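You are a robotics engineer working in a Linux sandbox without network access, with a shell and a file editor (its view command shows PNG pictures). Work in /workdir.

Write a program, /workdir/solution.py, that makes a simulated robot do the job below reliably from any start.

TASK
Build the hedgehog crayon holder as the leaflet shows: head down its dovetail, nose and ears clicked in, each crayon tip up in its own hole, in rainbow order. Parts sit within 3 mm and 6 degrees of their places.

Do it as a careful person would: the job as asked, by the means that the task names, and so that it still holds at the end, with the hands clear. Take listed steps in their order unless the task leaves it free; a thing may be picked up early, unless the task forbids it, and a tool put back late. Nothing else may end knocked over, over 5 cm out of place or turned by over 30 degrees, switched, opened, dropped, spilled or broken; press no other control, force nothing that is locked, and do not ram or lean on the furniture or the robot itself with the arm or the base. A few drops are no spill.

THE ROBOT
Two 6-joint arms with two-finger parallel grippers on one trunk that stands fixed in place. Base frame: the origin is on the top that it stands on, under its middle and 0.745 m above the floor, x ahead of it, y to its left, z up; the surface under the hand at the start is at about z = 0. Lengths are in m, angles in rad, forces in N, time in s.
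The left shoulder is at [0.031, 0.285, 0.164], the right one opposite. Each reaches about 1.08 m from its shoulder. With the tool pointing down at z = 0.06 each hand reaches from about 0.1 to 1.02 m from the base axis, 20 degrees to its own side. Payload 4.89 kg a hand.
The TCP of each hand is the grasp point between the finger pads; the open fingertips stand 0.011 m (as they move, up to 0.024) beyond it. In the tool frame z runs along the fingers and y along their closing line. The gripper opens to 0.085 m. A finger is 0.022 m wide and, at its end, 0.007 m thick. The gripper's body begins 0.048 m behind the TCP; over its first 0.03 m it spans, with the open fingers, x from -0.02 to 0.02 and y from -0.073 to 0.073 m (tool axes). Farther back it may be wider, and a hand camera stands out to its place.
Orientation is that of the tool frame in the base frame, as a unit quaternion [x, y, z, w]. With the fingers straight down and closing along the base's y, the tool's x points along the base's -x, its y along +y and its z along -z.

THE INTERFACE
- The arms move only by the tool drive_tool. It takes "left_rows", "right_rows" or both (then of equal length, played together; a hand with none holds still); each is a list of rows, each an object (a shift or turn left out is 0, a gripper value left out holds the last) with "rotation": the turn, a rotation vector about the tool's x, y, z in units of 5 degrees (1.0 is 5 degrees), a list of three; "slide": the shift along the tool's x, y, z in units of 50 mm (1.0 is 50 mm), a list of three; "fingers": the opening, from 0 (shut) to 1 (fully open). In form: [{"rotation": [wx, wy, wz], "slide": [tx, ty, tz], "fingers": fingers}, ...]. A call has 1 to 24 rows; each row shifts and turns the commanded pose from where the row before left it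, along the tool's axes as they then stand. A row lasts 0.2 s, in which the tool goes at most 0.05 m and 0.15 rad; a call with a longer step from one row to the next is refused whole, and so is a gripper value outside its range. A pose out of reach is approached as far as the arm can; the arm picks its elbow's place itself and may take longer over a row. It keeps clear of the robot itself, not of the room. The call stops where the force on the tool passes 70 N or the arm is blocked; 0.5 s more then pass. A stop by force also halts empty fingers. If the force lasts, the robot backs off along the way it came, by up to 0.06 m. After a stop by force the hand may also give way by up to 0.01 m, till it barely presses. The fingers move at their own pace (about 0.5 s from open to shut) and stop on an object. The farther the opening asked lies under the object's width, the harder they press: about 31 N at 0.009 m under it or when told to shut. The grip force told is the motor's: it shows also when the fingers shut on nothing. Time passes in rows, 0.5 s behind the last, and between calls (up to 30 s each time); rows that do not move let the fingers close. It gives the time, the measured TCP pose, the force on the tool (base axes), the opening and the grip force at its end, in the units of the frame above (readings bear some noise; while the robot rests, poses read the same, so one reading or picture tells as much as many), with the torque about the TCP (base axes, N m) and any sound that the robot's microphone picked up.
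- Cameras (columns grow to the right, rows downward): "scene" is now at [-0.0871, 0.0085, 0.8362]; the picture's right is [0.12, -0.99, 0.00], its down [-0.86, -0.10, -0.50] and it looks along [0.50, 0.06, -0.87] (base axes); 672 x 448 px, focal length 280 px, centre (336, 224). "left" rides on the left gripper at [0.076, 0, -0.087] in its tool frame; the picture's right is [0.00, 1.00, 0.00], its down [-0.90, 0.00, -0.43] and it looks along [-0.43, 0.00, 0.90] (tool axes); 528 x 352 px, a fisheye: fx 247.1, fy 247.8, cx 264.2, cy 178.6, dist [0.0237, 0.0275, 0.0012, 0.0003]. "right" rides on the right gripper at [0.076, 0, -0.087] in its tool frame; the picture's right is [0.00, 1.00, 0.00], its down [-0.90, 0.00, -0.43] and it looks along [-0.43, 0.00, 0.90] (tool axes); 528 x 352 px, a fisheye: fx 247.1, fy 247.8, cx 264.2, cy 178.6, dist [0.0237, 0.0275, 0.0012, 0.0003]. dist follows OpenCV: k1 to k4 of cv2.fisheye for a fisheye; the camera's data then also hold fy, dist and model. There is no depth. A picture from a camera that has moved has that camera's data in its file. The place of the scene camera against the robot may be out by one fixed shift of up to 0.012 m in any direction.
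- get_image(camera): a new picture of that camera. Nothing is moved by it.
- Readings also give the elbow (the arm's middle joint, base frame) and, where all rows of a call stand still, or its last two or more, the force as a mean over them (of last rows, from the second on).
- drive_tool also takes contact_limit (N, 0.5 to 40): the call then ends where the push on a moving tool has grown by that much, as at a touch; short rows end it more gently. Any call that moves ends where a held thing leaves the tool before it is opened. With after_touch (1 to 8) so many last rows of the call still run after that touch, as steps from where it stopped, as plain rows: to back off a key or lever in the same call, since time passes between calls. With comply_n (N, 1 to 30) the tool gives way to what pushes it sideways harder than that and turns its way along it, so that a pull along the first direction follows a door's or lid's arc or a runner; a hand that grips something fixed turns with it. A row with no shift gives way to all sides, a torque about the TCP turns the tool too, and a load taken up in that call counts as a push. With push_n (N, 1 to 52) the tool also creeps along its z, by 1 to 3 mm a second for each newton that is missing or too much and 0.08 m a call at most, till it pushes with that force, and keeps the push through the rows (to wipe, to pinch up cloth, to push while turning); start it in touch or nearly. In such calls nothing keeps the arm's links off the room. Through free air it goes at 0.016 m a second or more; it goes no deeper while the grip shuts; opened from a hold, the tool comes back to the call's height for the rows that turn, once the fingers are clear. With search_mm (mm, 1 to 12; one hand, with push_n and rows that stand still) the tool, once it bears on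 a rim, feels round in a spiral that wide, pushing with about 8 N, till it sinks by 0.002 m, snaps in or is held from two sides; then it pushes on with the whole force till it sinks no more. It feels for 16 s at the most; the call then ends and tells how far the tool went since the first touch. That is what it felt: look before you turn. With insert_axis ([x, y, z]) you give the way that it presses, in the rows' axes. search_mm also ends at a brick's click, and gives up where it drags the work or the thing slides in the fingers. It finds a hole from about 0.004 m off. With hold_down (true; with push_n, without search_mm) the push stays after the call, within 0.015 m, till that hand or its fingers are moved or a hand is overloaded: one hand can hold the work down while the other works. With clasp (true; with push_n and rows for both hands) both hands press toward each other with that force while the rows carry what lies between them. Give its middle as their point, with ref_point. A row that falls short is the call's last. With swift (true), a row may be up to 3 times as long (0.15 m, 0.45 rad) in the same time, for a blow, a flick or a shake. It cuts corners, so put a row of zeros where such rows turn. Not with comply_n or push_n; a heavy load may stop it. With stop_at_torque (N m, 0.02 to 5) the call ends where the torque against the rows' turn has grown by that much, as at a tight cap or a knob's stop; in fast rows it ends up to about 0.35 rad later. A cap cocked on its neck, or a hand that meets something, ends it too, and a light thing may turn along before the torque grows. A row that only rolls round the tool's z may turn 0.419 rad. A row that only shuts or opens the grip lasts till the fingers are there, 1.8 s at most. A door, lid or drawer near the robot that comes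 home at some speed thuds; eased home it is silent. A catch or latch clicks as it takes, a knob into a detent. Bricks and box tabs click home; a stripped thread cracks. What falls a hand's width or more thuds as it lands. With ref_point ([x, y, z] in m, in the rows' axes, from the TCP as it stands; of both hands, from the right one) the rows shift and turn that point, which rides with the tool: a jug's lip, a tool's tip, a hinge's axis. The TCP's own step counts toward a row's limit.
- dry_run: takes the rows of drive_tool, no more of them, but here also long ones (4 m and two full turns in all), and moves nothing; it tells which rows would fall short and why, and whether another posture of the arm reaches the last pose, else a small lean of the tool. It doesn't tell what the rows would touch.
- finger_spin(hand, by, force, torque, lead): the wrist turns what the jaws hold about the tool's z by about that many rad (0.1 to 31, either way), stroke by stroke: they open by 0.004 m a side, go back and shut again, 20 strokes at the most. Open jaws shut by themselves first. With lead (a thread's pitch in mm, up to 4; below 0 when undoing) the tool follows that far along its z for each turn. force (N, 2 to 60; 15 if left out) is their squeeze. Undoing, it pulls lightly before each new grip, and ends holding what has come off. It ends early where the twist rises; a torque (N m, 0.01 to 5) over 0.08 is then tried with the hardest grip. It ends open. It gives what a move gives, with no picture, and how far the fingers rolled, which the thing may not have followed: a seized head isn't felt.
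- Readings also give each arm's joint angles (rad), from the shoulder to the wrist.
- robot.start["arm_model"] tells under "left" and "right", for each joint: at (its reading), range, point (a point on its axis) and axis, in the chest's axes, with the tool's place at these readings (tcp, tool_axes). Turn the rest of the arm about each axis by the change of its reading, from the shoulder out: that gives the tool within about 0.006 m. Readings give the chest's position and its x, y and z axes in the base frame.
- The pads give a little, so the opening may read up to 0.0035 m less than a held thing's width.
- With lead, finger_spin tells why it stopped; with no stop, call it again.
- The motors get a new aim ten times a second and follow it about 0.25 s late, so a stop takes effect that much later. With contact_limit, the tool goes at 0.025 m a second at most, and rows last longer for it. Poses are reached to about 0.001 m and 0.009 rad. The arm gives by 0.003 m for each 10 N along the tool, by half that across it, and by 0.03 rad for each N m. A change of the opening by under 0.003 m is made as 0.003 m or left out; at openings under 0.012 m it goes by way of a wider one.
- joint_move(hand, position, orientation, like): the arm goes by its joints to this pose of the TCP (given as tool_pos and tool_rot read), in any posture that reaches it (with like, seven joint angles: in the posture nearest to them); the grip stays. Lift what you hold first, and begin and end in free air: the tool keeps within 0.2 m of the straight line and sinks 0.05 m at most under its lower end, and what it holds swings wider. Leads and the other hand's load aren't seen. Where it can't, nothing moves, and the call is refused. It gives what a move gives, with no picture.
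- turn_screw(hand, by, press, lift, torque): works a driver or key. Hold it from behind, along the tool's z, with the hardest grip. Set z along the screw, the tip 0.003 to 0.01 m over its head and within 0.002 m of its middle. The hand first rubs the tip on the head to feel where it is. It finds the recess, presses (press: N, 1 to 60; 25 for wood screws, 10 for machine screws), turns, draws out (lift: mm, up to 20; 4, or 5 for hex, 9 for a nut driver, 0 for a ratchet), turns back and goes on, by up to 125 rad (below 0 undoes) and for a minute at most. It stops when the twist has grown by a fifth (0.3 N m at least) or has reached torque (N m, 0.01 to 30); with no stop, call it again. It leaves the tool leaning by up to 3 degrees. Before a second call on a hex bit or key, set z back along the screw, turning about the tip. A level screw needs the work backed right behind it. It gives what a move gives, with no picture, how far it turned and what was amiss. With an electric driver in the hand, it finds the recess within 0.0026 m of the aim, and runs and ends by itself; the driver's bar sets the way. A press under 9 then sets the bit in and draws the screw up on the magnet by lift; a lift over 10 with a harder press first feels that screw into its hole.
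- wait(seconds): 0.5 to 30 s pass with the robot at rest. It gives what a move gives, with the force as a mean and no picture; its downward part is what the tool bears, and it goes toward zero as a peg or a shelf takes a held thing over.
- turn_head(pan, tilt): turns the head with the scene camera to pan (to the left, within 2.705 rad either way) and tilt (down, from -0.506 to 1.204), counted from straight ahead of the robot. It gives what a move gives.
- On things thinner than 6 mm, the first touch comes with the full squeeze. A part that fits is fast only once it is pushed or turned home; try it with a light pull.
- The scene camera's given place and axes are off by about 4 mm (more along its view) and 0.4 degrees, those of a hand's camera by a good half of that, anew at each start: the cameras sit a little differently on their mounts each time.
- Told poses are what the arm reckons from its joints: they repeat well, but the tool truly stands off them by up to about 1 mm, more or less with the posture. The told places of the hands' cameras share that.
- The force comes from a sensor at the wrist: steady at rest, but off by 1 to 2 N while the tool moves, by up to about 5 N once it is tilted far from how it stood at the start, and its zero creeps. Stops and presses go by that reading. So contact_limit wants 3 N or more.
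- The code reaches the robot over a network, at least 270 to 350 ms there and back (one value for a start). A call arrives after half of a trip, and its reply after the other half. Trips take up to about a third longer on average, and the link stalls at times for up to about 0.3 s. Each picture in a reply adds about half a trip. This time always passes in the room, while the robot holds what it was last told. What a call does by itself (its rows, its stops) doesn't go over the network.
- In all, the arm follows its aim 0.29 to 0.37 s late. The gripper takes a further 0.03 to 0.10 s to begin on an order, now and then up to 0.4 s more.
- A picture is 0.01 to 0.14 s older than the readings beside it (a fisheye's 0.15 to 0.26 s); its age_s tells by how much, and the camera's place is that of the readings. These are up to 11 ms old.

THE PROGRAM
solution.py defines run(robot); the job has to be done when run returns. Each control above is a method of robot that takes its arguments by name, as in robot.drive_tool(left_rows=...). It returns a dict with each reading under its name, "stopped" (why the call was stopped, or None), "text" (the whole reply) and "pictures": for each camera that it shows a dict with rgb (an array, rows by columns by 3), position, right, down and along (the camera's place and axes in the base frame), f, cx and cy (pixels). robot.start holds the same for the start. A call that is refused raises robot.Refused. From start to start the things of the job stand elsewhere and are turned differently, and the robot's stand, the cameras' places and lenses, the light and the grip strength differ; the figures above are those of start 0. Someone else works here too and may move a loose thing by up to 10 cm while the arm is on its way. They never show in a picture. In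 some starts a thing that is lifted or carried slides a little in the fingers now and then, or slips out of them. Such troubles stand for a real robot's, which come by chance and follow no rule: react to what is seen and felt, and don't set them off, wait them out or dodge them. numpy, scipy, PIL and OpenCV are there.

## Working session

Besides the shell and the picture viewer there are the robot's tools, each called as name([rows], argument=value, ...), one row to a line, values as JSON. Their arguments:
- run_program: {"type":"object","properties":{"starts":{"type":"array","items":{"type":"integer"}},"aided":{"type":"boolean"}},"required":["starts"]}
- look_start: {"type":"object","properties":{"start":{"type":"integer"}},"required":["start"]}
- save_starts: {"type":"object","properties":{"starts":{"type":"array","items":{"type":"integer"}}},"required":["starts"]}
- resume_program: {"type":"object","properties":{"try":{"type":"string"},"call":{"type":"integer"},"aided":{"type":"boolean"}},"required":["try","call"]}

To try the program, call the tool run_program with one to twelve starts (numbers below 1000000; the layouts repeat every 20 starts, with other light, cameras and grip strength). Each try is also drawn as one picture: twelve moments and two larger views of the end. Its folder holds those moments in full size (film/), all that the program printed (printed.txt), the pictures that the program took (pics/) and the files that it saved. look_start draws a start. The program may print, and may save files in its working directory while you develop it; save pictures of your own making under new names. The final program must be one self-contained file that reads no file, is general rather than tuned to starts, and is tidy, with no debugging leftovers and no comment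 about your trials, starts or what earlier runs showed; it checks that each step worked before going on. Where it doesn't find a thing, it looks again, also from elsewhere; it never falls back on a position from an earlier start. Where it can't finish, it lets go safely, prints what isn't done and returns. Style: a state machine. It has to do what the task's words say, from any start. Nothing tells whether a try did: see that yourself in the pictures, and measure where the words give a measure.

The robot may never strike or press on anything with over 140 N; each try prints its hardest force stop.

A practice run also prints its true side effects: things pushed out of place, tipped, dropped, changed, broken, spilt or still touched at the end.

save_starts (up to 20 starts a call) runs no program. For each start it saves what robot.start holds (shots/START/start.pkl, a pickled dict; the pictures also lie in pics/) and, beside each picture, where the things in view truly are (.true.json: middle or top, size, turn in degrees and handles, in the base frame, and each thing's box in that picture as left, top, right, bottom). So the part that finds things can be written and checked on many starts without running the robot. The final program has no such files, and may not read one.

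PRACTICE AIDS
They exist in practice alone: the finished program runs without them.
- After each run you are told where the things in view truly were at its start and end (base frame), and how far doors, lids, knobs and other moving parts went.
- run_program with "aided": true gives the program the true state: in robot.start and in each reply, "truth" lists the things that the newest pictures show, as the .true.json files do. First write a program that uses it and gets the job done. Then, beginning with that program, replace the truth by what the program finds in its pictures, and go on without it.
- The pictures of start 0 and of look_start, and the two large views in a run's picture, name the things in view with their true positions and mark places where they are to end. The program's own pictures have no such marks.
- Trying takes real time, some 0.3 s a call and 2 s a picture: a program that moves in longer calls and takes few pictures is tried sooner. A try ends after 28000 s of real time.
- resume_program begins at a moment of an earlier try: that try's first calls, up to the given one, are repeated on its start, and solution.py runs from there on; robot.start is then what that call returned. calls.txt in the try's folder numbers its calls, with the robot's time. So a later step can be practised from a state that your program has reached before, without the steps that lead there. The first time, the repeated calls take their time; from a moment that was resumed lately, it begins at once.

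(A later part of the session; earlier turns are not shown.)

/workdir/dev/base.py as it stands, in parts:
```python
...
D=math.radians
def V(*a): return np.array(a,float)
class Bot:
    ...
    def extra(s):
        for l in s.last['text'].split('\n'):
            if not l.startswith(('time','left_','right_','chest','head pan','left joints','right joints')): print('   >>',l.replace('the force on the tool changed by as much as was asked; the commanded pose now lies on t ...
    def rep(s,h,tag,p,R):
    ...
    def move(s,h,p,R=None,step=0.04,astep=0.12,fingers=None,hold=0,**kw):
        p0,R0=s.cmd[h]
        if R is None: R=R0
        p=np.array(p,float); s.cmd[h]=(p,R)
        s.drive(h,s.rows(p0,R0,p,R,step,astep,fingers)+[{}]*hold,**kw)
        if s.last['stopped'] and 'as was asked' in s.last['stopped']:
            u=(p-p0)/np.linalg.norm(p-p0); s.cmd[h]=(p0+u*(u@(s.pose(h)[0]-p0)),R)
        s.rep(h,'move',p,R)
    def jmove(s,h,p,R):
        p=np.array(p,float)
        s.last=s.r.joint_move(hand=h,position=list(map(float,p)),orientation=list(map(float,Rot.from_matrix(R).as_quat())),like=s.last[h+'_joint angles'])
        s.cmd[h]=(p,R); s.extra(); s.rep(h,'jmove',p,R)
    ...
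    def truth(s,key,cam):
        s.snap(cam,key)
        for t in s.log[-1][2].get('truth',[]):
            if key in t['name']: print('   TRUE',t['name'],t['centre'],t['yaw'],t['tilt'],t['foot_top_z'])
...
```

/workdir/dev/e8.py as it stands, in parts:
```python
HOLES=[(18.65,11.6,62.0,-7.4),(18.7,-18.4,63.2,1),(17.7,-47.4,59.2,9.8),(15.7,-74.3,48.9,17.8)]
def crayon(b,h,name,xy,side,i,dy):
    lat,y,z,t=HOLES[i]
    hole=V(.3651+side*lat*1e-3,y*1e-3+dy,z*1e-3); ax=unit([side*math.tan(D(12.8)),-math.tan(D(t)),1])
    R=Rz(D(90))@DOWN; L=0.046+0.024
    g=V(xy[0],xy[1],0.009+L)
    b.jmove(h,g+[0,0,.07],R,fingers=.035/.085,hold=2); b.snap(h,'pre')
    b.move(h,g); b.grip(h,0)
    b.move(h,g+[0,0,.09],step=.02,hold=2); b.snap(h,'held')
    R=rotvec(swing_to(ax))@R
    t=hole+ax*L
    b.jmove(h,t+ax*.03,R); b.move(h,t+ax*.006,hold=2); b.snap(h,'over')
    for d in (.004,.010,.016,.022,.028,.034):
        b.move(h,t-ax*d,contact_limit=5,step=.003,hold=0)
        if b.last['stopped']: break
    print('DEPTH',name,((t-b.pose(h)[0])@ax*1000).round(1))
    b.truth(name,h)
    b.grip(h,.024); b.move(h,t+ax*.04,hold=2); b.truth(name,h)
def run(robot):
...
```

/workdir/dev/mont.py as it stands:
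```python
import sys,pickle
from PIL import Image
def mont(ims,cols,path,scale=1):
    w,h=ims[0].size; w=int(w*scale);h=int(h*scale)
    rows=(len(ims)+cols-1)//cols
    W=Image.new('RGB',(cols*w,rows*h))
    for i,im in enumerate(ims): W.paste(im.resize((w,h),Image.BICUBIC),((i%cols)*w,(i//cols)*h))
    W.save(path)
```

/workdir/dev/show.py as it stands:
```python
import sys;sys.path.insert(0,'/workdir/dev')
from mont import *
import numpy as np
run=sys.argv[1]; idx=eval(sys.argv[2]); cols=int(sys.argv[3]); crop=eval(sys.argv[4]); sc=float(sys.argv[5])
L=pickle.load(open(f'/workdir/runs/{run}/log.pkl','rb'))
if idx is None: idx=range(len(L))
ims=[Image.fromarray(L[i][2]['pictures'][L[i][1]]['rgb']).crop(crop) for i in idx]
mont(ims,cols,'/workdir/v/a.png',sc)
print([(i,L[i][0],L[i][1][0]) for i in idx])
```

resume_program(try="009_start0", call=188, aided=true)

```text
start 0: the program ran to its end; ended at 487 s after 142 calls; force stops 0; side effects: none; picture: runs/010_start0/film.png
truly, at the start (base frame, m): hedgehog head middle [0.389, 0.122, 0.029], turned 57.0 degrees; red jumbo crayon middle [0.41, -0.202, 0.053], turned -90.0 degrees; orange jumbo crayon middle [0.31, -0.248, 0.053], turned -90.0 degrees; yellow jumbo crayon middle [0.41, -0.294, 0.053], turned -90.0 degrees; green jumbo crayon middle [0.31, -0.156, 0.053], turned -90.0 degrees; teal jumbo crayon middle [0.31, -0.294, 0.053], turned -90.0 degrees; blue jumbo crayon middle [0.41, -0.248, 0.053], turned -90.0 degrees; purple jumbo crayon middle [0.31, -0.202, 0.053], turned -90.0 degrees; pink jumbo crayon middle [0.41, -0.156, 0.053], turned -90.0 degrees; hedgehog nose middle [0.305, 0.341, 0.016], turned 93.0 degrees; hedgehog ear middle [0.313, 0.114, 0.016],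 turned 139.0 degrees; hedgehog ear middle [0.48, 0.18, 0.016], turned -58.0 degrees; hedgehog leaflet middle [0.638, 0.0, 0.133], turned -89.0 degrees; hedgehog body middle [0.365, -0.029, 0.038], turned -90.0 degrees
truly, at the end (base frame, m): hedgehog head middle [0.351, 0.152, 0.029], turned -84.0 degrees; red jumbo crayon middle [0.055, 0.003, 0.007], turned -102.0 degrees; orange jumbo crayon middle [0.009, -0.101, 0.007], turned 11.0 degrees; yellow jumbo crayon middle [0.336, -0.086, 0.016], turned 154.0 degrees; green jumbo crayon middle [0.392, -0.117, 0.016], turned 168.0 degrees; teal jumbo crayon middle [0.47, -0.007, 0.016], turned -117.0 degrees; blue jumbo crayon middle [0.418, -0.055, 0.016], turned -153.0 degrees; purple jumbo crayon middle [0.389, 0.034, 0.08], turned -87.0 degrees; pink jumbo crayon middle [0.39, 0.001, 0.068], turned -87.0 degrees; hedgehog nose middle [0.348, 0.18, 0.028], turned 96.0 degrees; hedgehog ear middle [0.305, 0.131, 0.017], turned 79.0 degrees; hedgehog ear middle [0.34, 0.133, 0.052], turned 97.0 degrees; hedgehog kit board middle [0.345, 0.0, 0.013], turned -90.0 degrees; hedgehog body middle [0.362, 0.054, 0.038], turned -84.0 degrees; hedgehog leaflet middle [0.639, -0.007, 0.133], turned -89.0 degrees
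.7 127.6] err [0.  0.  0.2] [0. 0. 0.] t 446.0 F [-0.7, -0.3, 0.9] w 0.0239 0.1
   >> stops so far: 1
move r [322.  -20.3 170.5] err [ 0.1 -0.1  0.1] [0. 0. 0.] t 447.7 F [-0.2, -0.6, -0.3] w 0.0239 0.1
   TRUE orange jumbo crayon [0.009, -0.101, 0.007] 11.0 90 [-0.001, 0.016]
   >> stops so far: 1
go r [ 410. -202.  149.] err [-0.6  0.2  0.1] [-0.  -0.3  0. ] t 450.9 F [0.2, 0.0, 0.2] w 0.0349 0.0
   >> stops so far: 1
move r [ 410. -202.   79.] err [-0.9  0.3  0. ] [-0.2  0.   0. ] t 452.8 F [0.1, -0.4, -0.2] w 0.0349 0.0
   >> stops so far: 1
grip r [ 410. -202.   79.] err [-0.5  0.3 -0.1] [0. 0. 0.] t 454.3 F [-0.2, -0.2, 0.4] w 0.0136 31.2
   >> stops so far: 1
move r [ 410. -202.  169.] err [-0.6  0.4  0.5] [-0.  -0.2  0. ] t 456.7 F [-0.1, -0.3, -0.6] w 0.0136 30.5
   >> stops so far: 1
go r [324.5  24.2 158.7] err [-0.7  0.2  0.1] [ 0.3  0.  -0.2] t 459.9 F [0.5, -1.4, 0.1] w 0.0136 30.9
   >> stops so far: 1
move r [329.7  21.1 135.5] err [-0.4 -0.5  0.1] [ 0.3  0.  -0.2] t 461.4 F [0.3, -0.2, 0.3] w 0.0136 31.2
   >> stops so far: 1
move r [331.9  19.9 125.8] err [-0.3  0.3 -0.1] [ 0.2  0.1 -0.2] t 463.8 F [0.5, -0.8, 0.2] w 0.0136 30.2
   >> stops so far: 1
   >> stopped in row 2 (right hand): touch
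move r [333.3  19.1 120. ] err [-0.5  0.6  3.5] [ 0.2 -0.  -0.2] t 465.3 F [0.6, -1.2, 0.6] w 0.0136 31.0
DEPTH red 6.5
   TRUE red jumbo crayon [0.339, 0.016, 0.096] -91.0 14 [0.051, 0.141]
   >> stops so far: 1
grip r [332.5  19.6 123.4] err [ 0.3  0.1 -0. ] [ 0.2 -0.  -0.2] t 467.3 F [0.4, -1.1, 0.4] w 0.0244 0.0
   >> stops so far: 1
move r [322.3  25.4 168.4] err [-0.2  0.3 -0.5] [ 0.2 -0.  -0.2] t 469.0 F [0.4, -0.8, 0.1] w 0.0244 0.1
   TRUE red jumbo crayon [0.055, 0.003, 0.007] 168.0 90 [0.0, 0.014]
   >> stops so far: 1
go r [365. -50. 220.] err [-0.7 -0.1  0.3] [ 0.4 -0.2 -0.2] t 471.1 F [0.3, 0.0, -0.3] w 0.0244 0.1
   >> stops so far: 1
move r [365.    0.2 189. ] err [ 0.4  0.1 -0.1] [ 0.  -0.1  0.3] t 473.3 F [1.3, -1.8, -0.9] w 0.0244 0.1
   >> stops so far: 1
move r [365.  -85.7 178.4] err [-0.3  0.6 -0. ] [ 0.  -0.3  0. ] t 476.6 F [-0.9, 0.6, 0.5] w 0.0244 0.1
   >> stops so far: 1
go r [365. -50. 220.] err [ 0.2  0.  -0.3] [ 0.  -0.1  0.1] t 481.1 F [0.5, -0.4, -0.7] w 0.0244 0.1
   >> stops so far: 1
move r [395.2 -30.  189. ] err [ 0.3 -0.5  0.1] [-0.  -0.  -0.1] t 483.3 F [-0.4, 0.0, -0.9] w 0.0244 0.0
   >> stops so far: 1
move r [309.3 -30.  178.4] err [-0.4  0.  -0. ] [-0.1 -0.1 -0. ] t 486.6 F [-0.2, -0.9, 0.8] w 0.0244 0.0
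```

```bash
cd /workdir; grep -v "stops so far" runs/010_start0/printed.txt | head -90 | cut -c1-190
```

```text
   TRUE hedgehog body [0.365, -0.028, 0.038] -90.0 0 [0.009, 0.067]
move r [ 380. -150.  200.] err [-0.3  0.2  0. ] [0.2 0.1 0. ] t 290.0 F [-0.9, 1.3, 0.1] w 0.0853 0.0
go r [ 410. -156.  149.] err [-0.2 -0.1  0.5] [ 0.3 -0.  -0.2] t 291.9 F [-0.1, -0.7, 0.5] w 0.0351 0.0
move r [ 410. -156.   79.] err [-0.6  0.   0.1] [ 0.3 -0.  -0.2] t 293.9 F [0.1, -0.5, 0.3] w 0.0351 0.0
grip r [ 410. -156.   79.] err [-0.6  0.   0.5] [-0.2 -0.1 -0.2] t 295.2 F [-0.1, -0.6, 1.2] w 0.0136 31.0
move r [ 410. -156.  169.] err [-0.3  0.1 -0.3] [-0.2 -0.1 -0.2] t 297.6 F [-0.4, -0.2, -0.8] w 0.0136 31.1
go r [ 401.9 -104.2  142. ] err [0.2 0.1 0. ] [ 0.3 -0.   0.1] t 299.8 F [-1.4, 0.7, 0.0] w 0.0136 30.8
move r [396.9 -97.  119.6] err [-0.7 -0.1  0.1] [ 0.3 -0.   0.1] t 301.3 F [-0.9, 1.1, 0.0] w 0.0136 30.4
move r [394.8 -94.  110.3] err [ 0.1 -0.4  0.8] [ 0.3 -0.   0.1] t 303.6 F [-0.6, 0.8, 2.4] w 0.0136 30.9
move r [393.5 -92.2 104.7] err [-0.4  0.2  0.1] [ 0.3  0.1 -0. ] t 305.0 F [-2.1, 1.9, 0.7] w 0.0136 30.7
   >> stopped in row 3 (right hand): touch
move r [392.2 -90.4  99.2] err [ 0.4 -0.6  3. ] [ 0.3  0.1 -0. ] t 306.8 F [-0.6, 0.7, 0.0] w 0.0136 30.9
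DEPTH pink 12.9
   TRUE pink jumbo crayon [0.387, -0.083, 0.078] -92.0 22 [0.033, 0.122]
grip r [392.9 -91.4 102. ] err [-0.3  0.4  0.2] [ 0.3  0.1 -0. ] t 308.7 F [-1.1, 0.9, -0.6] w 0.0244 0.1
move r [ 404.1 -107.2  151.3] err [-0.1 -0.1  0. ] [ 0.3  0.1 -0. ] t 310.5 F [-1.0, 0.8, 0.0] w 0.0244 0.1
   TRUE pink jumbo crayon [0.386, -0.084, 0.068] -97.0 29 [0.025, 0.112]
go r [ 310. -202.  149.] err [-0.4 -0.1  0.1] [ 0.1 -0.1 -0.1] t 313.1 F [0.1, -0.3, 0.0] w 0.0351 0.1
move r [ 310. -202.   79.] err [-0.7  0.2  0.5] [ 0.1  0.1 -0.2] t 315.0 F [-0.2, 0.1, 0.2] w 0.0351 0.1
grip r [ 310. -202.   79.] err [-0.8  0.1  0.6] [ 0.2 -0.  -0.2] t 316.4 F [-0.3, -0.1, 0.4] w 0.0136 31.1
move r [ 310. -202.  169.] err [ 0.2 -0.2  0. ] [ 0.2 -0.  -0.2] t 318.8 F [0.1, -0.7, -0.8] w 0.0136 31.1
go r [404.6 -64.  155.4] err [-0.1  0.  -0.4] [-0.  -0.   0.2] t 321.3 F [-1.4, 0.3, -1.0] w 0.0136 31.2
move r [399.4 -60.  132.3] err [-0.7  0.   0.2] [-0.1 -0.1  0.2] t 322.9 F [-0.7, 0.6, -0.4] w 0.0136 30.7
move r [397.2 -58.4 122.7] err [0.3 0.4 0.6] [-0.  -0.   0.2] t 325.2 F [0.0, 0.4, 0.0] w 0.0136 30.9
move r [395.9 -57.4 116.9] err [-0.3 -0.2  0.2] [0.1 0.1 0.2] t 326.8 F [-1.1, 1.4, 0.0] w 0.0136 30.8
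move r [394.6 -56.4 111.1] err [-0.3 -0.2  0.6] [0.1 0.2 0.2] t 328.3 F [-1.7, 1.8, 0.3] w 0.0136 31.1
   >> stopped in row 2 (right hand): touch
move r [393.3 -55.4 105.4] err [ 0.8 -0.5  3.2] [0.1 0.2 0.2] t 329.8 F [-0.4, 0.3, -0.8] w 0.0136 30.8
DEPTH purple 18.6
   TRUE purple jumbo crayon [0.388, -0.052, 0.083] -91.0 16 [0.039, 0.128]
grip r [394.  -55.9 108.6] err [0.1 0.  1.3] [0.1 0.1 0.2] t 331.7 F [-0.4, 0.2, 0.0] w 0.0244 0.1
move r [406.8 -65.7 165. ] err [-0.6 -0.3  0.4] [0.1 0.1 0.2] t 333.5 F [-0.6, 0.5, -0.4] w 0.0244 0.0
   TRUE purple jumbo crayon [0.389, -0.053, 0.08] -93.0 20 [0.036, 0.125]
go r [ 410. -248.  149.] err [ 0.4 -0.4  0.7] [-0.1  0.1  0.2] t 336.4 F [-0.1, -0.2, -0.4] w 0.0351 0.0
move r [ 410. -248.   79.] err [ 0.  -0.3  0.9] [-0.1  0.2  0.2] t 338.4 F [0.2, 0.0, 0.1] w 0.0351 0.2
grip r [ 410. -248.   79.] err [ 0.1 -0.3  0.4] [-0.1  0.1  0.2] t 339.8 F [0.1, -0.3, 0.8] w 0.0136 30.9
move r [ 410. -248.  169.] err [-0.2 -0.5  0.7] [-0.1  0.2  0.2] t 342.2 F [0.6, -0.6, 0.1] w 0.0136 30.8
go r [406.  -20.1 160.7] err [-0.2 -0.1  1.4] [-0.3  0.2  0.3] t 345.0 F [0.2, -3.3, 1.3] w 0.0136 30.7
move r [400.6 -19.7 137.3] err [-0.3  0.2  1. ] [-0.1  0.1  0.1] t 346.5 F [0.4, -0.9, -0.5] w 0.0136 31.5
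move r [398.4 -19.5 127.6] err [-0.  -0.7  1. ] [ 0.1  0.1 -0. ] t 348.9 F [0.4, -0.4, -0.5] w 0.0136 30.6
move r [397.1 -19.4 121.7] err [-0.1 -0.7  0.8] [-0.1  0.1  0.1] t 350.2 F [0.2, -1.0, 0.3] w 0.0136 30.4
   >> stopped in row 3 (right hand): touch
move r [395.8 -19.3 115.9] err [ 0.1 -0.6  2.7] [0.  0.2 0.1] t 352.1 F [-0.6, -1.0, 0.2] w 0.0136 30.9
DEPTH blue 13.3
   TRUE blue jumbo crayon [0.39, -0.02, 0.093] -90.0 13 [0.048, 0.137]
grip r [396.4 -19.4 118.5] err [-0.3  0.4 -0. ] [0.  0.2 0.1] t 354.0 F [-0.2, -0.1, -0.5] w 0.0244 0.0
move r [408.2 -20.3 170.5] err [-0.6 -0.7 -0.2] [0.  0.2 0.1] t 355.8 F [0.1, -0.2, -0.6] w 0.0244 0.0
   TRUE blue jumbo crayon [0.404, -0.062, 0.016] -154.0 90 [0.008, 0.024]
go r [ 310. -294.  149.] err [-0.3  0.1 -0.6] [ 0.2  0.2 -0.2] t 359.3 F [0.2, -0.3, 0.1] w 0.0351 0.0
move r [ 310. -294.   79.] err [-0.2 -0.3 -0.2] [ 0.2  0.3 -0.2] t 361.2 F [0.1, 0.1, 0.2] w 0.0351 0.2
grip r [ 310. -294.   79.] err [-0.2 -0.3  0. ] [ 0.1  0.2 -0.2] t 362.6 F [0.5, 0.3, 0.8] w 0.0136 31.1
move r [ 310. -294.  169.] err [-0.6 -0.1  0.2] [ 0.1  0.2 -0.2] t 364.9 F [0.1, -0.2, -0.3] w 0.0136 31.0
go r [405.7  24.2 158.7] err [-0.5 -0.3 -0.4] [0.2 0.1 0.3] t 368.4 F [0.3, -0.4, -1.0] w 0.0136 30.2
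move r [400.5  21.1 135.5] err [-0.8  0.9  1.2] [0.5 0.1 0.2] t 370.0 F [-0.3, 2.3, 2.3] w 0.0136 31.0
   >> stopped in row 3 (right hand): touch
move r [398.3  19.9 125.8] err [0.9 1.6 9.2] [ 0.5  0.3 -0. ] t 372.1 F [-0.8, 0.9, 0.3] w 0.0136 31.2
DEPTH teal -5.3
   TRUE teal jumbo crayon [0.394, 0.019, 0.11] -89.0 15 [0.065, 0.155]
grip r [400.3  21.1 134.8] err [-0.9 -0.2  0.2] [-0.  -0.2  0. ] t 374.0 F [-0.2, -0.6, -1.1] w 0.0244 0.1
move r [407.9  25.4 168.4] err [-0.4 -0.4  0.5] [-0.  -0.2  0. ] t 375.6 F [0.1, -0.6, -1.1] w 0.0244 0.0
   TRUE teal jumbo crayon [0.47, -0.007, 0.016] -117.0 90 [0.009, 0.023]
go r [ 310. -156.  149.] err [-0.9  0.  -0.5] [-0.1  0.1  0. ] t 378.7 F [0.0, -0.3, -0.2] w 0.0351 0.0
move r [ 310. -156.   79.] err [-0.8 -0.4 -0.1] [-0.1  0.2  0. ] t 380.6 F [0.3, -0.5, -0.1] w 0.0351 0.1
grip r [ 310. -156.   79.] err [-0.9 -0.5  0.1] [-0.1  0.1  0. ] t 382.0 F [0.2, -0.4, -0.3] w 0.0136 30.6
move r [ 310. -156.  169.] err [-0.7 -0.4  0. ] [-0.1  0.1  0. ] t 384.3 F [-0.2, -0.1, -0.1] w 0.0136 30.6
go r [ 328.3 -104.2  142. ] err [-0.2 -0.   0.5] [ 0.  -0.1 -0.1] t 386.5 F [-0.6, 0.1, 0.4] w 0.0136 30.4
move r [333.3 -97.  119.6] err [-0.2 -0.3 -0.3] [ 0.  -0.1 -0.1] t 388.1 F [-1.3, 0.6, 0.8] w 0.0136 30.0
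move r [335.4 -94.  110.3] err [ 0.2 -0.3  0.1] [ 0.  -0.1 -0.1] t 390.4 F [-1.1, 0.9, 0.5] w 0.0136 31.1
move r [336.7 -92.2 104.7] err [-0.5 -0.2  0.1] [ 0.  -0.1 -0.1] t 391.8 F [-1.1, -0.2, 0.9] w 0.0136 31.0
move r [338.  -90.4  99.2] err [-0.5  0.2 -0.1] [ 0.  -0.1 -0.1] t 393.3 F [-0.3, 0.5, 0.8] w 0.0136 30.2
move r [339.3 -88.6  93.6] err [-0.3 -0.4  0.4] [ 0.  -0.1 -0.1] t 394.7 F [-0.9, 0.3, 1.1] w 0.0136 31.3
move r [340.5 -86.8  88. ] err [-0.1 -0.3 -0.2] [ 0.  -0.1 -0.1] t 396.3 F [-1.6, -0.1, 1.4] w 0.0136 31.0
move r [341.8 -85.1  82.4] err [-0.3 -0.8 -0. ] [ 0.  -0.1 -0.1] t 397.7 F [-1.5, 0.3, 0.9] w 0.0136 30.7
DEPTH green 33.7
   TRUE green jumbo crayon [0.347, -0.077, 0.058] -88.0 22 [0.014, 0.102]
grip r [341.8 -85.1  82.4] err [-0.3 -0.8 -0.1] [ 0.  -0.1 -0.1] t 399.6 F [-1.5, 0.5, 1.2] w 0.0244 0.1
move r [ 326.1 -107.2  151.3] err [-1.  -0.3  0.1] [ 0.  -0.1 -0.1] t 401.4 F [-1.0, 0.7, 0.6] w 0.0244 0.0
   TRUE green jumbo crayon [0.392, -0.117, 0.016] 168.0 90 [0.008, 0.025]
go r [ 410. -294.  149.] err [-0.3  0.   0.3] [ 0.2 -0.   0.1] t 404.5 F [-0.1, -0.3, -0.1] w 0.0351 0.1
move r [ 410. -294.   79.] err [-0.9 -0.1  0.2] [0.1 0.1 0.1] t 406.5 F [0.1, -0.4, 0.5] w 0.0351 0.1
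grip r [ 410. -294.   79.] err [-0.9 -0.1  0.5] [ 0.2 -0.   0.1] t 408.3 F [0.4, -0.6, 0.9] w 0.0136 30.8
move r [ 410. -294.  169.] err [-0.2  0.3  0.2] [ 0.2 -0.   0.1] t 410.6 F [-0.2, -0.6, -0.1] w 0.0136 31.0
go r [325.6 -64.  155.4] err [-0.9  0.1  0.3] [-0.1 -0.   0.3] t 413.6 F [0.3, 0.0, 0.6] w 0.0136 30.8
move r [330.8 -60.  132.3] err [-0.8 -0.4  0. ] [-0.1 -0.   0.3] t 415.1 F [-0.5, 0.2, 0.9] w 0.0136 30.7
move r [333.  -58.4 122.7] err [-0.2 -0.7 -0.3] [-0.1 -0.   0.2] t 417.4 F [-0.6, -0.2, 0.4] w 0.0136 30.6
move r [334.3 -57.4 116.9] err [-0.7 -0.  -0.2] [-0.1 -0.   0.2] t 419.0 F [-0.6, 0.0, 0.5] w 0.0136 30.8
move r [335.6 -56.4 111.1] err [-0.3 -0.   0.2] [-0.1 -0.   0.3] t 420.6 F [-0.7, -0.2, 1.2] w 0.0136 31.0
move r [336.9 -55.4 105.4] err [-0.4  0.1 -0.5] [-0.2  0.1  0.2] t 421.9 F [-0.5, -0.4, 0.8] w 0.0136 30.6
move r [338.2 -54.4  99.6] err [-0.3 -0.2  0.4] [-0.1 -0.   0.2] t 423.5 F [-0.5, -0.1, 0.4] w 0.0136 30.3
move r [339.5 -53.4  93.8] err [-0.8 -0.2  0.1] [-0.2  0.1  0.2] t 425.1 F [-0.4, 0.1, 0.4] w 0.0136 30.8
```

View /workdir/runs/010_start0/film.png

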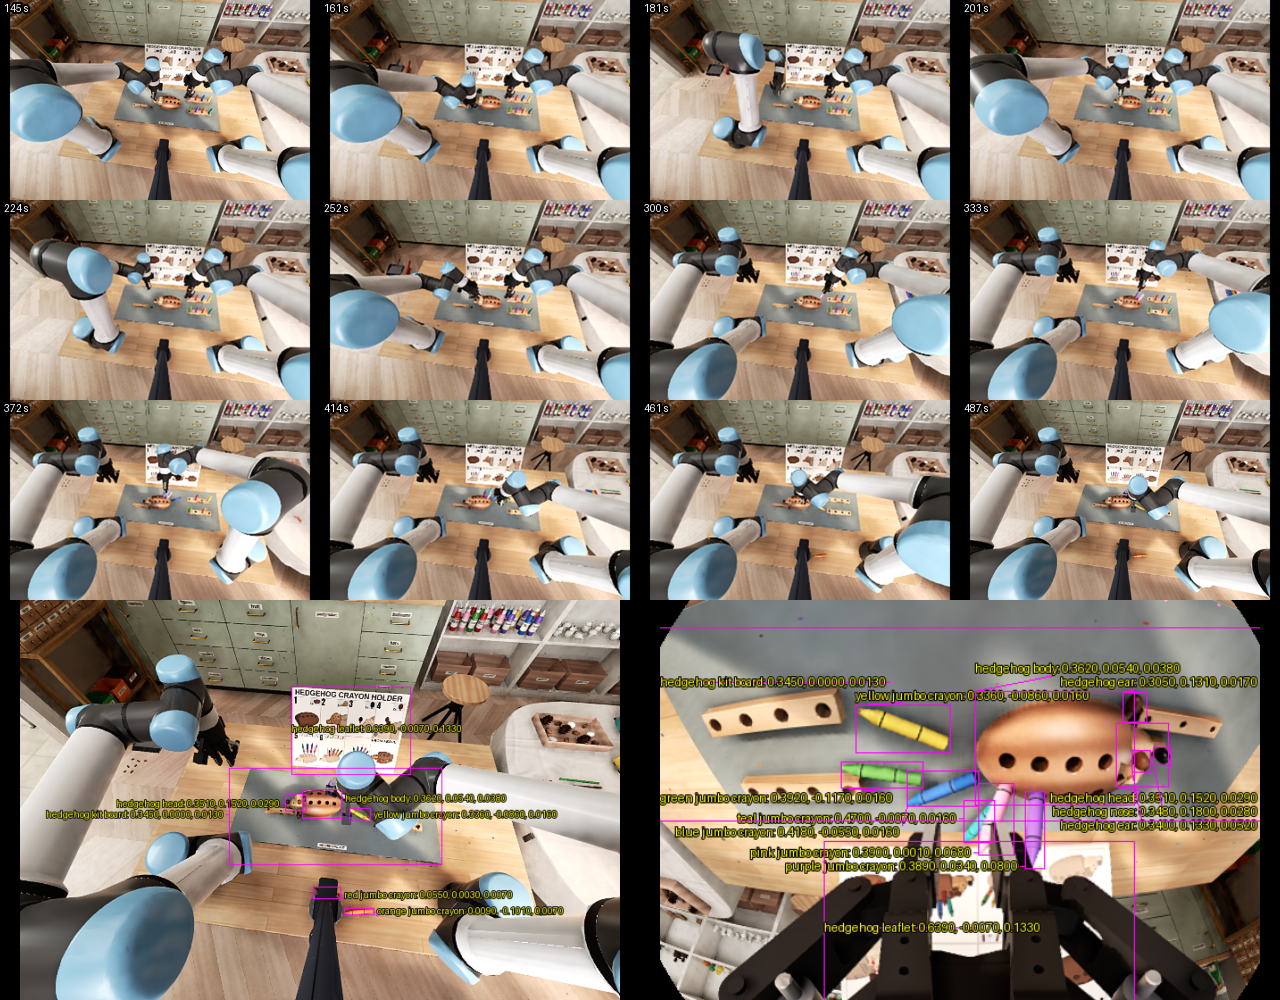

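```bash
cd /workdir; python3 - <<'EOF'
s=open('dev/e8.py').read()
s=s.replace("HOLES=[(18.65,11.6,62.0,-7.4),(18.7,-18.4,63.2,1),(17.7,-47.4,59.2,9.8),(15.7,-74.3,48.9,17.8)]","HOLES=[(18.65,11.6,62.0,-9.5),(18.7,-18.4,63.2,1.3),(17.7,-47.4,59.2,12.5),(15.7,-74.3,48.9,23.5)]")
s=s.replace("D(12.8)","D(14)").replace("b.move(h,g+[0,0,.09],step=.02,hold=2)","b.move(h,g+[0,0,.15],step=.02,hold=2)")
s=s.replace("b.jmove(h,t+ax*.03,R);","u=t+ax*.03; b.jmove(h,V(u[0],u[1],.23),R); b.move(h,u);")
s=s.replace("b.jmove(h,g+[0,0,.07],R,fingers=.035/.085,hold=2)","b.jmove(h,g+[0,0,.12],R,fingers=.035/.085); b.move(h,g+[0,0,.06],hold=2)")
s=s.replace("b.move(h,t+ax*.04,hold=2); b.truth(name,h)","b.move(h,t+ax*.05,hold=2); b.truth(name,h); u=t+ax*.05; b.move(h,V(u[0],u[1],.2))")
s=s.replace("(.004,.010,.016,.022,.028,.034)","(.004,.010,.016,.028)").replace("dy=0.0","dy=0.0007")
open('dev/e8.py','w').write(s)
s=open('dev/base.py').read()
s=s.replace("('time','left_'","('stops so far','time','left_'")
open('dev/base.py','w').write(s)
EOF
cat dev/base.py dev/start0.py dev/vis0.py dev/e8.py > solution.py
```

```text
(no output)
```

resume_program(try="009_start0", call=188, aided=true)

```text
start 0: the program ran to its end; ended at 521 s after 163 calls; force stops 0; side effects: none; picture: runs/011_start0/film.png
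truly, at the start (base frame, m): hedgehog head middle [0.389, 0.122, 0.029], turned 57.0 degrees; red jumbo crayon middle [0.41, -0.202, 0.053], turned -90.0 degrees; orange jumbo crayon middle [0.31, -0.248, 0.053], turned -90.0 degrees; yellow jumbo crayon middle [0.41, -0.294, 0.053], turned -90.0 degrees; green jumbo crayon middle [0.31, -0.156, 0.053], turned -90.0 degrees; teal jumbo crayon middle [0.31, -0.294, 0.053], turned -90.0 degrees; blue jumbo crayon middle [0.41, -0.248, 0.053], turned -90.0 degrees; purple jumbo crayon middle [0.31, -0.202, 0.053], turned -90.0 degrees; pink jumbo crayon middle [0.41, -0.156, 0.053], turned -90.0 degrees; hedgehog nose middle [0.305, 0.341, 0.016], turned 93.0 degrees; hedgehog ear middle [0.313, 0.114, 0.016], turned 139.0 degrees; hedgehog ear middle [0.48, 0.18, 0.016], turned -58.0 degrees; hedgehog leaflet middle [0.638, 0.0, 0.133], turned -89.0 degrees; hedgehog body middle [0.365, -0.029, 0.038], turned -90.0 degrees
truly, at the end (base frame, m): hedgehog head middle [0.365, 0.07, 0.029], turned -90.0 degrees; red jumbo crayon middle [0.339, 0.015, 0.083], turned -98.0 degrees; orange jumbo crayon middle [0.34, -0.02, 0.085], turned -89.0 degrees; yellow jumbo crayon middle [0.341, -0.053, 0.08], turned -80.0 degrees; green jumbo crayon middle [0.344, -0.084, 0.068], turned -84.0 degrees; teal jumbo crayon middle [0.391, 0.015, 0.083], turned -88.0 degrees; blue jumbo crayon middle [0.391, -0.019, 0.085], turned -90.0 degrees; purple jumbo crayon middle [0.39, -0.052, 0.08], turned -92.0 degrees; pink jumbo crayon middle [0.387, -0.084, 0.068], turned -86.0 degrees; hedgehog nose middle [0.365, 0.098, 0.028], turned 90.0 degrees; hedgehog ear middle [0.314, 0.113, 0.017], turned 49.0 degrees; hedgehog ear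 middle [0.351, 0.053, 0.052], turned 90.0 degrees; hedgehog body middle [0.365, -0.029, 0.038], turned -90.0 degrees; hedgehog kit board middle [0.345, 0.0, 0.013], turned -90.0 degrees; hedgehog leaflet middle [0.639, -0.007, 0.133], turned -89.0 degrees
019, 0.085] -90.0 14 [0.041, 0.13]
grip r [334.7 -18.8 110.2] err [ 0.2 -0.7 -0.1] [0.1 0.1 0.3] t 475.5 F [0.1, -0.3, 0.3] w 0.0244 0.1
move r [317.4 -20.3 179.6] err [ 0.2 -1.2  0.1] [0.2 0.  0.3] t 477.2 F [0.0, -0.5, 0.1] w 0.0244 0.0
   TRUE orange jumbo crayon [0.34, -0.02, 0.085] -89.0 16 [0.041, 0.13]
move r [317.4 -20.3 200. ] err [-0.2 -1.5  0.2] [0.2 0.  0.3] t 478.9 F [-0.8, -0.3, 0.4] w 0.0244 0.1
go r [ 410. -202.  199.] err [-0.4 -1.   0. ] [ 0.5 -0.   0. ] t 481.1 F [0.2, 0.0, -0.3] w 0.0351 0.0
move r [ 410. -202.  139.] err [-0.2 -1.   0.4] [ 0.2 -0.   0. ] t 482.9 F [-0.2, -0.4, 0.4] w 0.0351 0.1
move r [ 410. -202.   79.] err [ 0.1 -0.8 -0.3] [0.1 0.1 0. ] t 484.8 F [-0.1, -0.7, 0.1] w 0.0351 0.1
grip r [ 410. -202.   79.] err [ 0.1 -0.8  0.2] [ 0.2 -0.   0. ] t 486.2 F [-0.1, -0.7, 0.9] w 0.0136 30.2
move r [ 410. -202.  229.] err [-0.4 -0.7  0. ] [ 0.2 -0.   0. ] t 489.1 F [0.5, -0.2, -0.3] w 0.0136 30.9
go r [322.6  28.3 230. ] err [-0.8 -0.4 -0.9] [ 0.1 -0.  -0.1] t 492.1 F [0.8, -0.9, 0.3] w 0.0136 30.5
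move r [322.6  28.3 157.8] err [-0.2 -0.7 -0.1] [ 0.1 -0.  -0.1] t 493.4 F [0.4, -0.6, 0.3] w 0.0136 30.7
move r [328.3  24.5 134.8] err [-0.  -1.  -0.2] [ 0.1  0.1 -0.2] t 495.0 F [0.3, -1.3, 0.6] w 0.0136 30.5
   >> stopped in row 4 (right hand): touch
move r [330.7  22.9 125.2] err [-1.1 -0.7  3.5] [-0.   0.1 -0.2] t 497.4 F [0.1, -2.1, 0.1] w 0.0136 30.4
DEPTH red 0.5
   TRUE red jumbo crayon [0.336, 0.019, 0.103] -91.0 16 [0.058, 0.147]
grip r [329.9  23.4 128.6] err [-0.3 -1.   0.3] [ 0.1  0.1 -0.2] t 499.3 F [0.2, -1.7, 0.5] w 0.0244 0.0
move r [317.8  31.5 176.9] err [-0.7 -1.1  0.6] [ 0.1  0.1 -0.2] t 501.1 F [0.6, -1.1, -0.2] w 0.0244 0.1
   TRUE red jumbo crayon [0.339, 0.015, 0.083] -98.0 19 [0.039, 0.128]
move r [317.8  31.5 200. ] err [-0.8 -1.1  0.7] [ 0.2  0.  -0.1] t 502.8 F [0.1, -1.3, 0.6] w 0.0244 0.1
go r [365. -50. 220.] err [-0.8 -0.6  0.8] [ 0.2 -0.   0. ] t 504.4 F [0.1, -0.2, -0.6] w 0.0244 0.1
move r [365.    0.2 189. ] err [-0.1 -1.   0.9] [ 0.1 -0.3 -0. ] t 506.6 F [0.8, -1.7, -0.9] w 0.0244 0.0
move r [365.  -85.7 178.4] err [ 0.  -0.7  0.5] [ 0.2 -0.2  0.1] t 509.9 F [-1.0, 1.3, 0.2] w 0.0244 0.2
go r [365. -50. 220.] err [-0.2 -1.4  0.4] [-0.2  0.   0.1] t 514.4 F [-0.1, -0.2, -0.6] w 0.0244 0.1
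move r [395.2 -30.  189. ] err [ 0.  -1.   0.4] [0.  0.2 0. ] t 516.6 F [-1.0, -0.1, -0.8] w 0.0244 0.1
move r [309.3 -30.  178.4] err [-0.7 -1.8  0.9] [-0.   0.1  0.1] t 519.9 F [0.1, -0.3, 0.6] w 0.0244 0.0
```

```bash
cd /workdir; grep -E -B3 -A4 "DEPTH" runs/011_start0/printed.txt | grep -v "^grip"| cut -c1-190
```

```text
move r [392.8 -94.6  97.2] err [-0.1 -0.3  0. ] [-0.  0.  0.] t 310.1 F [-1.6, 1.2, -0.1] w 0.0136 30.8
   >> stopped in row 4 (right hand): touch
move r [390.2 -89.9  86.4] err [ 1.2 -2.6  5.9] [-0.  0.  0.] t 311.8 F [-0.7, 1.2, 0.5] w 0.0136 30.6
DEPTH pink 21.5
   TRUE pink jumbo crayon [0.385, -0.083, 0.069] -93.0 27 [0.026, 0.112]
move r [ 407.5 -120.2  156.2] err [-0.6 -0.1 -0.3] [-0.  0.  0.] t 315.5 F [-1.6, 1.6, -0.3] w 0.0244 0.1
   TRUE pink jumbo crayon [0.386, -0.084, 0.068] -88.0 29 [0.026, 0.111]
--
move r [395.6 -58.1 110.4] err [-0.1  0.4 -0.6] [ 0.1 -0.1 -0.2] t 338.0 F [-0.9, 1.0, -0.5] w 0.0136 30.9
   >> stopped in row 4 (right hand): touch
move r [392.7 -55.5  99. ] err [ 1.7 -2.3  7.6] [ 0.1 -0.1 -0.2] t 339.7 F [-0.7, 0.7, 0.1] w 0.0136 31.2
DEPTH purple 20.0
   TRUE purple jumbo crayon [0.388, -0.052, 0.081] -92.0 18 [0.036, 0.125]
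move r [411.2 -71.9 173. ] err [ 0.  -0.3 -0. ] [ 0.  -0.  -0.2] t 343.4 F [-1.0, 0.8, -0.2] w 0.0244 0.0
   TRUE purple jumbo crayon [0.389, -0.052, 0.08] -92.0 20 [0.036, 0.125]
--
move r [396.9 -18.9 115.6] err [-0.1 -0.6  0.1] [0.  0.1 0.1] t 365.9 F [0.7, 0.0, -0.8] w 0.0136 31.3
   >> stopped in row 4 (right hand): touch
move r [394.  -18.6 103.9] err [ 2.1 -0.7  7.8] [0.  0.1 0.1] t 367.7 F [0.3, 0.0, -0.1] w 0.0136 30.7
DEPTH blue 19.9
   TRUE blue jumbo crayon [0.389, -0.019, 0.085] -90.0 14 [0.041, 0.13]
move r [412.8 -20.3 179.6] err [ 0.2 -0.8  0.3] [0.  0.1 0.1] t 371.4 F [0.2, -0.4, -1.2] w 0.0244 0.1
   TRUE blue jumbo crayon [0.391, -0.019, 0.085] -90.0 16 [0.041, 0.129]
--
move r [396.6  21.  113.7] err [-0.1 -0.3  0.1] [ 0.1 -0.   0.2] t 395.5 F [0.3, -0.7, -1.3] w 0.0136 31.3
   >> stopped in row 5 (right hand): touch
move r [393.8  19.  102.2] err [1.9 1.  6.5] [ 0.1 -0.   0.2] t 397.3 F [0.6, -0.3, -0.6] w 0.0136 31.0
DEPTH teal 21.2
   TRUE teal jumbo crayon [0.389, 0.016, 0.084] -89.0 17 [0.039, 0.128]
move r [412.4  31.5 176.9] err [-0.  -0.   0.1] [ 0.1 -0.   0.2] t 400.9 F [0.4, -0.4, -1.1] w 0.0244 0.0
   TRUE teal jumbo crayon [0.39, 0.015, 0.083] -89.0 18 [0.039, 0.128]
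--
move r [ 332.5 -103.1  116.8] err [ 0.3  0.  -0.9] [ 0.3 -0.   0. ] t 418.3 F [-1.6, 0.8, 1.1] w 0.0136 30.4
   >> stopped in row 4 (right hand): touch
move r [334.7 -99.3 107.9] err [ 0.1 -1.   2. ] [ 0.3 -0.   0. ] t 420.8 F [-1.6, 0.8, 1.2] w 0.0136 30.3
DEPTH green 1.8
   TRUE green jumbo crayon [0.34, -0.09, 0.086] -87.0 27 [0.043, 0.13]
move r [ 322.7 -120.2  156.2] err [-0.3 -0.4 -0.6] [ 0.3 -0.   0. ] t 424.5 F [-1.0, 1.2, 1.2] w 0.0244 0.0
   TRUE green jumbo crayon [0.343, -0.084, 0.068] -84.0 29 [0.025, 0.112]
--
move r [329.4 -62.7 131.3] err [ 0.3 -1.1 -0.9] [ 0.1 -0.  -0.2] t 442.9 F [-1.0, 0.2, 1.0] w 0.0136 31.0
   >> stopped in row 4 (right hand): touch
move r [331.8 -60.6 121.8] err [-0.4 -1.1  3.2] [ 0.1 -0.  -0.2] t 445.4 F [-0.9, 0.1, 0.5] w 0.0136 31.1
DEPTH yellow 0.6
   TRUE yellow jumbo crayon [0.337, -0.056, 0.1] -89.0 18 [0.055, 0.144]
move r [319.  -71.9 173. ] err [-0.3 -0.8 -0.6] [ 0.1  0.1 -0.1] t 449.0 F [-0.7, 0.2, 0.3] w 0.0244 0.0
   TRUE yellow jumbo crayon [0.341, -0.053, 0.08] -80.0 21 [0.036, 0.125]
--
move r [333.3 -18.9 115.6] err [-0.1 -0.8 -0.5] [0.1 0.1 0.3] t 471.8 F [0.0, -0.5, 0.3] w 0.0136 30.8
   >> stopped in row 4 (right hand): touch
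move r [336.2 -18.6 103.9] err [-1.3 -0.8  6.3] [0.2 0.  0.3] t 473.5 F [0.1, -0.3, 0.9] w 0.0136 31.1
DEPTH orange 21.6
   TRUE orange jumbo crayon [0.341, -0.019, 0.085] -90.0 14 [0.041, 0.13]
move r [317.4 -20.3 179.6] err [ 0.2 -1.2  0.1] [0.2 0.  0.3] t 477.2 F [0.0, -0.5, 0.1] w 0.0244 0.0
   TRUE orange jumbo crayon [0.34, -0.02, 0.085] -89.0 16 [0.041, 0.13]
--
move r [328.3  24.5 134.8] err [-0.  -1.  -0.2] [ 0.1  0.1 -0.2] t 495.0 F [0.3, -1.3, 0.6] w 0.0136 30.5
   >> stopped in row 4 (right hand): touch
move r [330.7  22.9 125.2] err [-1.1 -0.7  3.5] [-0.   0.1 -0.2] t 497.4 F [0.1, -2.1, 0.1] w 0.0136 30.4
DEPTH red 0.5
   TRUE red jumbo crayon [0.336, 0.019, 0.103] -91.0 16 [0.058, 0.147]
move r [317.8  31.5 176.9] err [-0.7 -1.1  0.6] [ 0.1  0.1 -0.2] t 501.1 F [0.6, -1.1, -0.2] w 0.0244 0.1
   TRUE red jumbo crayon [0.339, 0.015, 0.083] -98.0 19 [0.039, 0.128]
```

```bash
cd /workdir; python3 - <<'EOF'
import pickle
L=pickle.load(open('runs/011_start0/log.pkl','rb'))
print([(i,l[0]) for i,l in enumerate(L)])
EOF
python3 dev/show.py 011_start0 "[1,2,3,16,17,18,41,42,43,44,36,38]" 3 "(0,0,528,352)" 1.2
```

```text
[(0, 'body'), (1, 'pre'), (2, 'held'), (3, 'over'), (4, 'pink'), (5, 'pink'), (6, 'pre'), (7, 'held'), (8, 'over'), (9, 'purple'), (10, 'purple'), (11, 'pre'), (12, 'held'), (13, 'over'), (14, 'blue'), (15, 'blue'), (16, 'pre'), (17, 'held'), (18, 'over'), (19, 'teal'), (20, 'teal'), (21, 'pre'), (22, 'held'), (23, 'over'), (24, 'green'), (25, 'green'), (26, 'pre'), (27, 'held'), (28, 'over'), (29, 'yellow'), (30, 'yellow'), (31, 'pre'), (32, 'held'), (33, 'over'), (34, 'orange'), (35, 'orange'), (36, 'pre'), (37, 'held'), (38, 'over'), (39, 'red'), (40, 'red'), (41, 'done'), (42, 'done'), (43, 'done'), (44, 'done')]
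[(1, 'pre', 'r'), (2, 'held', 'r'), (3, 'over', 'r'), (16, 'pre', 'r'), (17, 'held', 'r'), (18, 'over', 'r'), (41, 'done', 'r'), (42, 'done', 'r'), (43, 'done', 'r'), (44, 'done', 'r'), (36, 'pre', 'r'), (38, 'over', 'r')]
```

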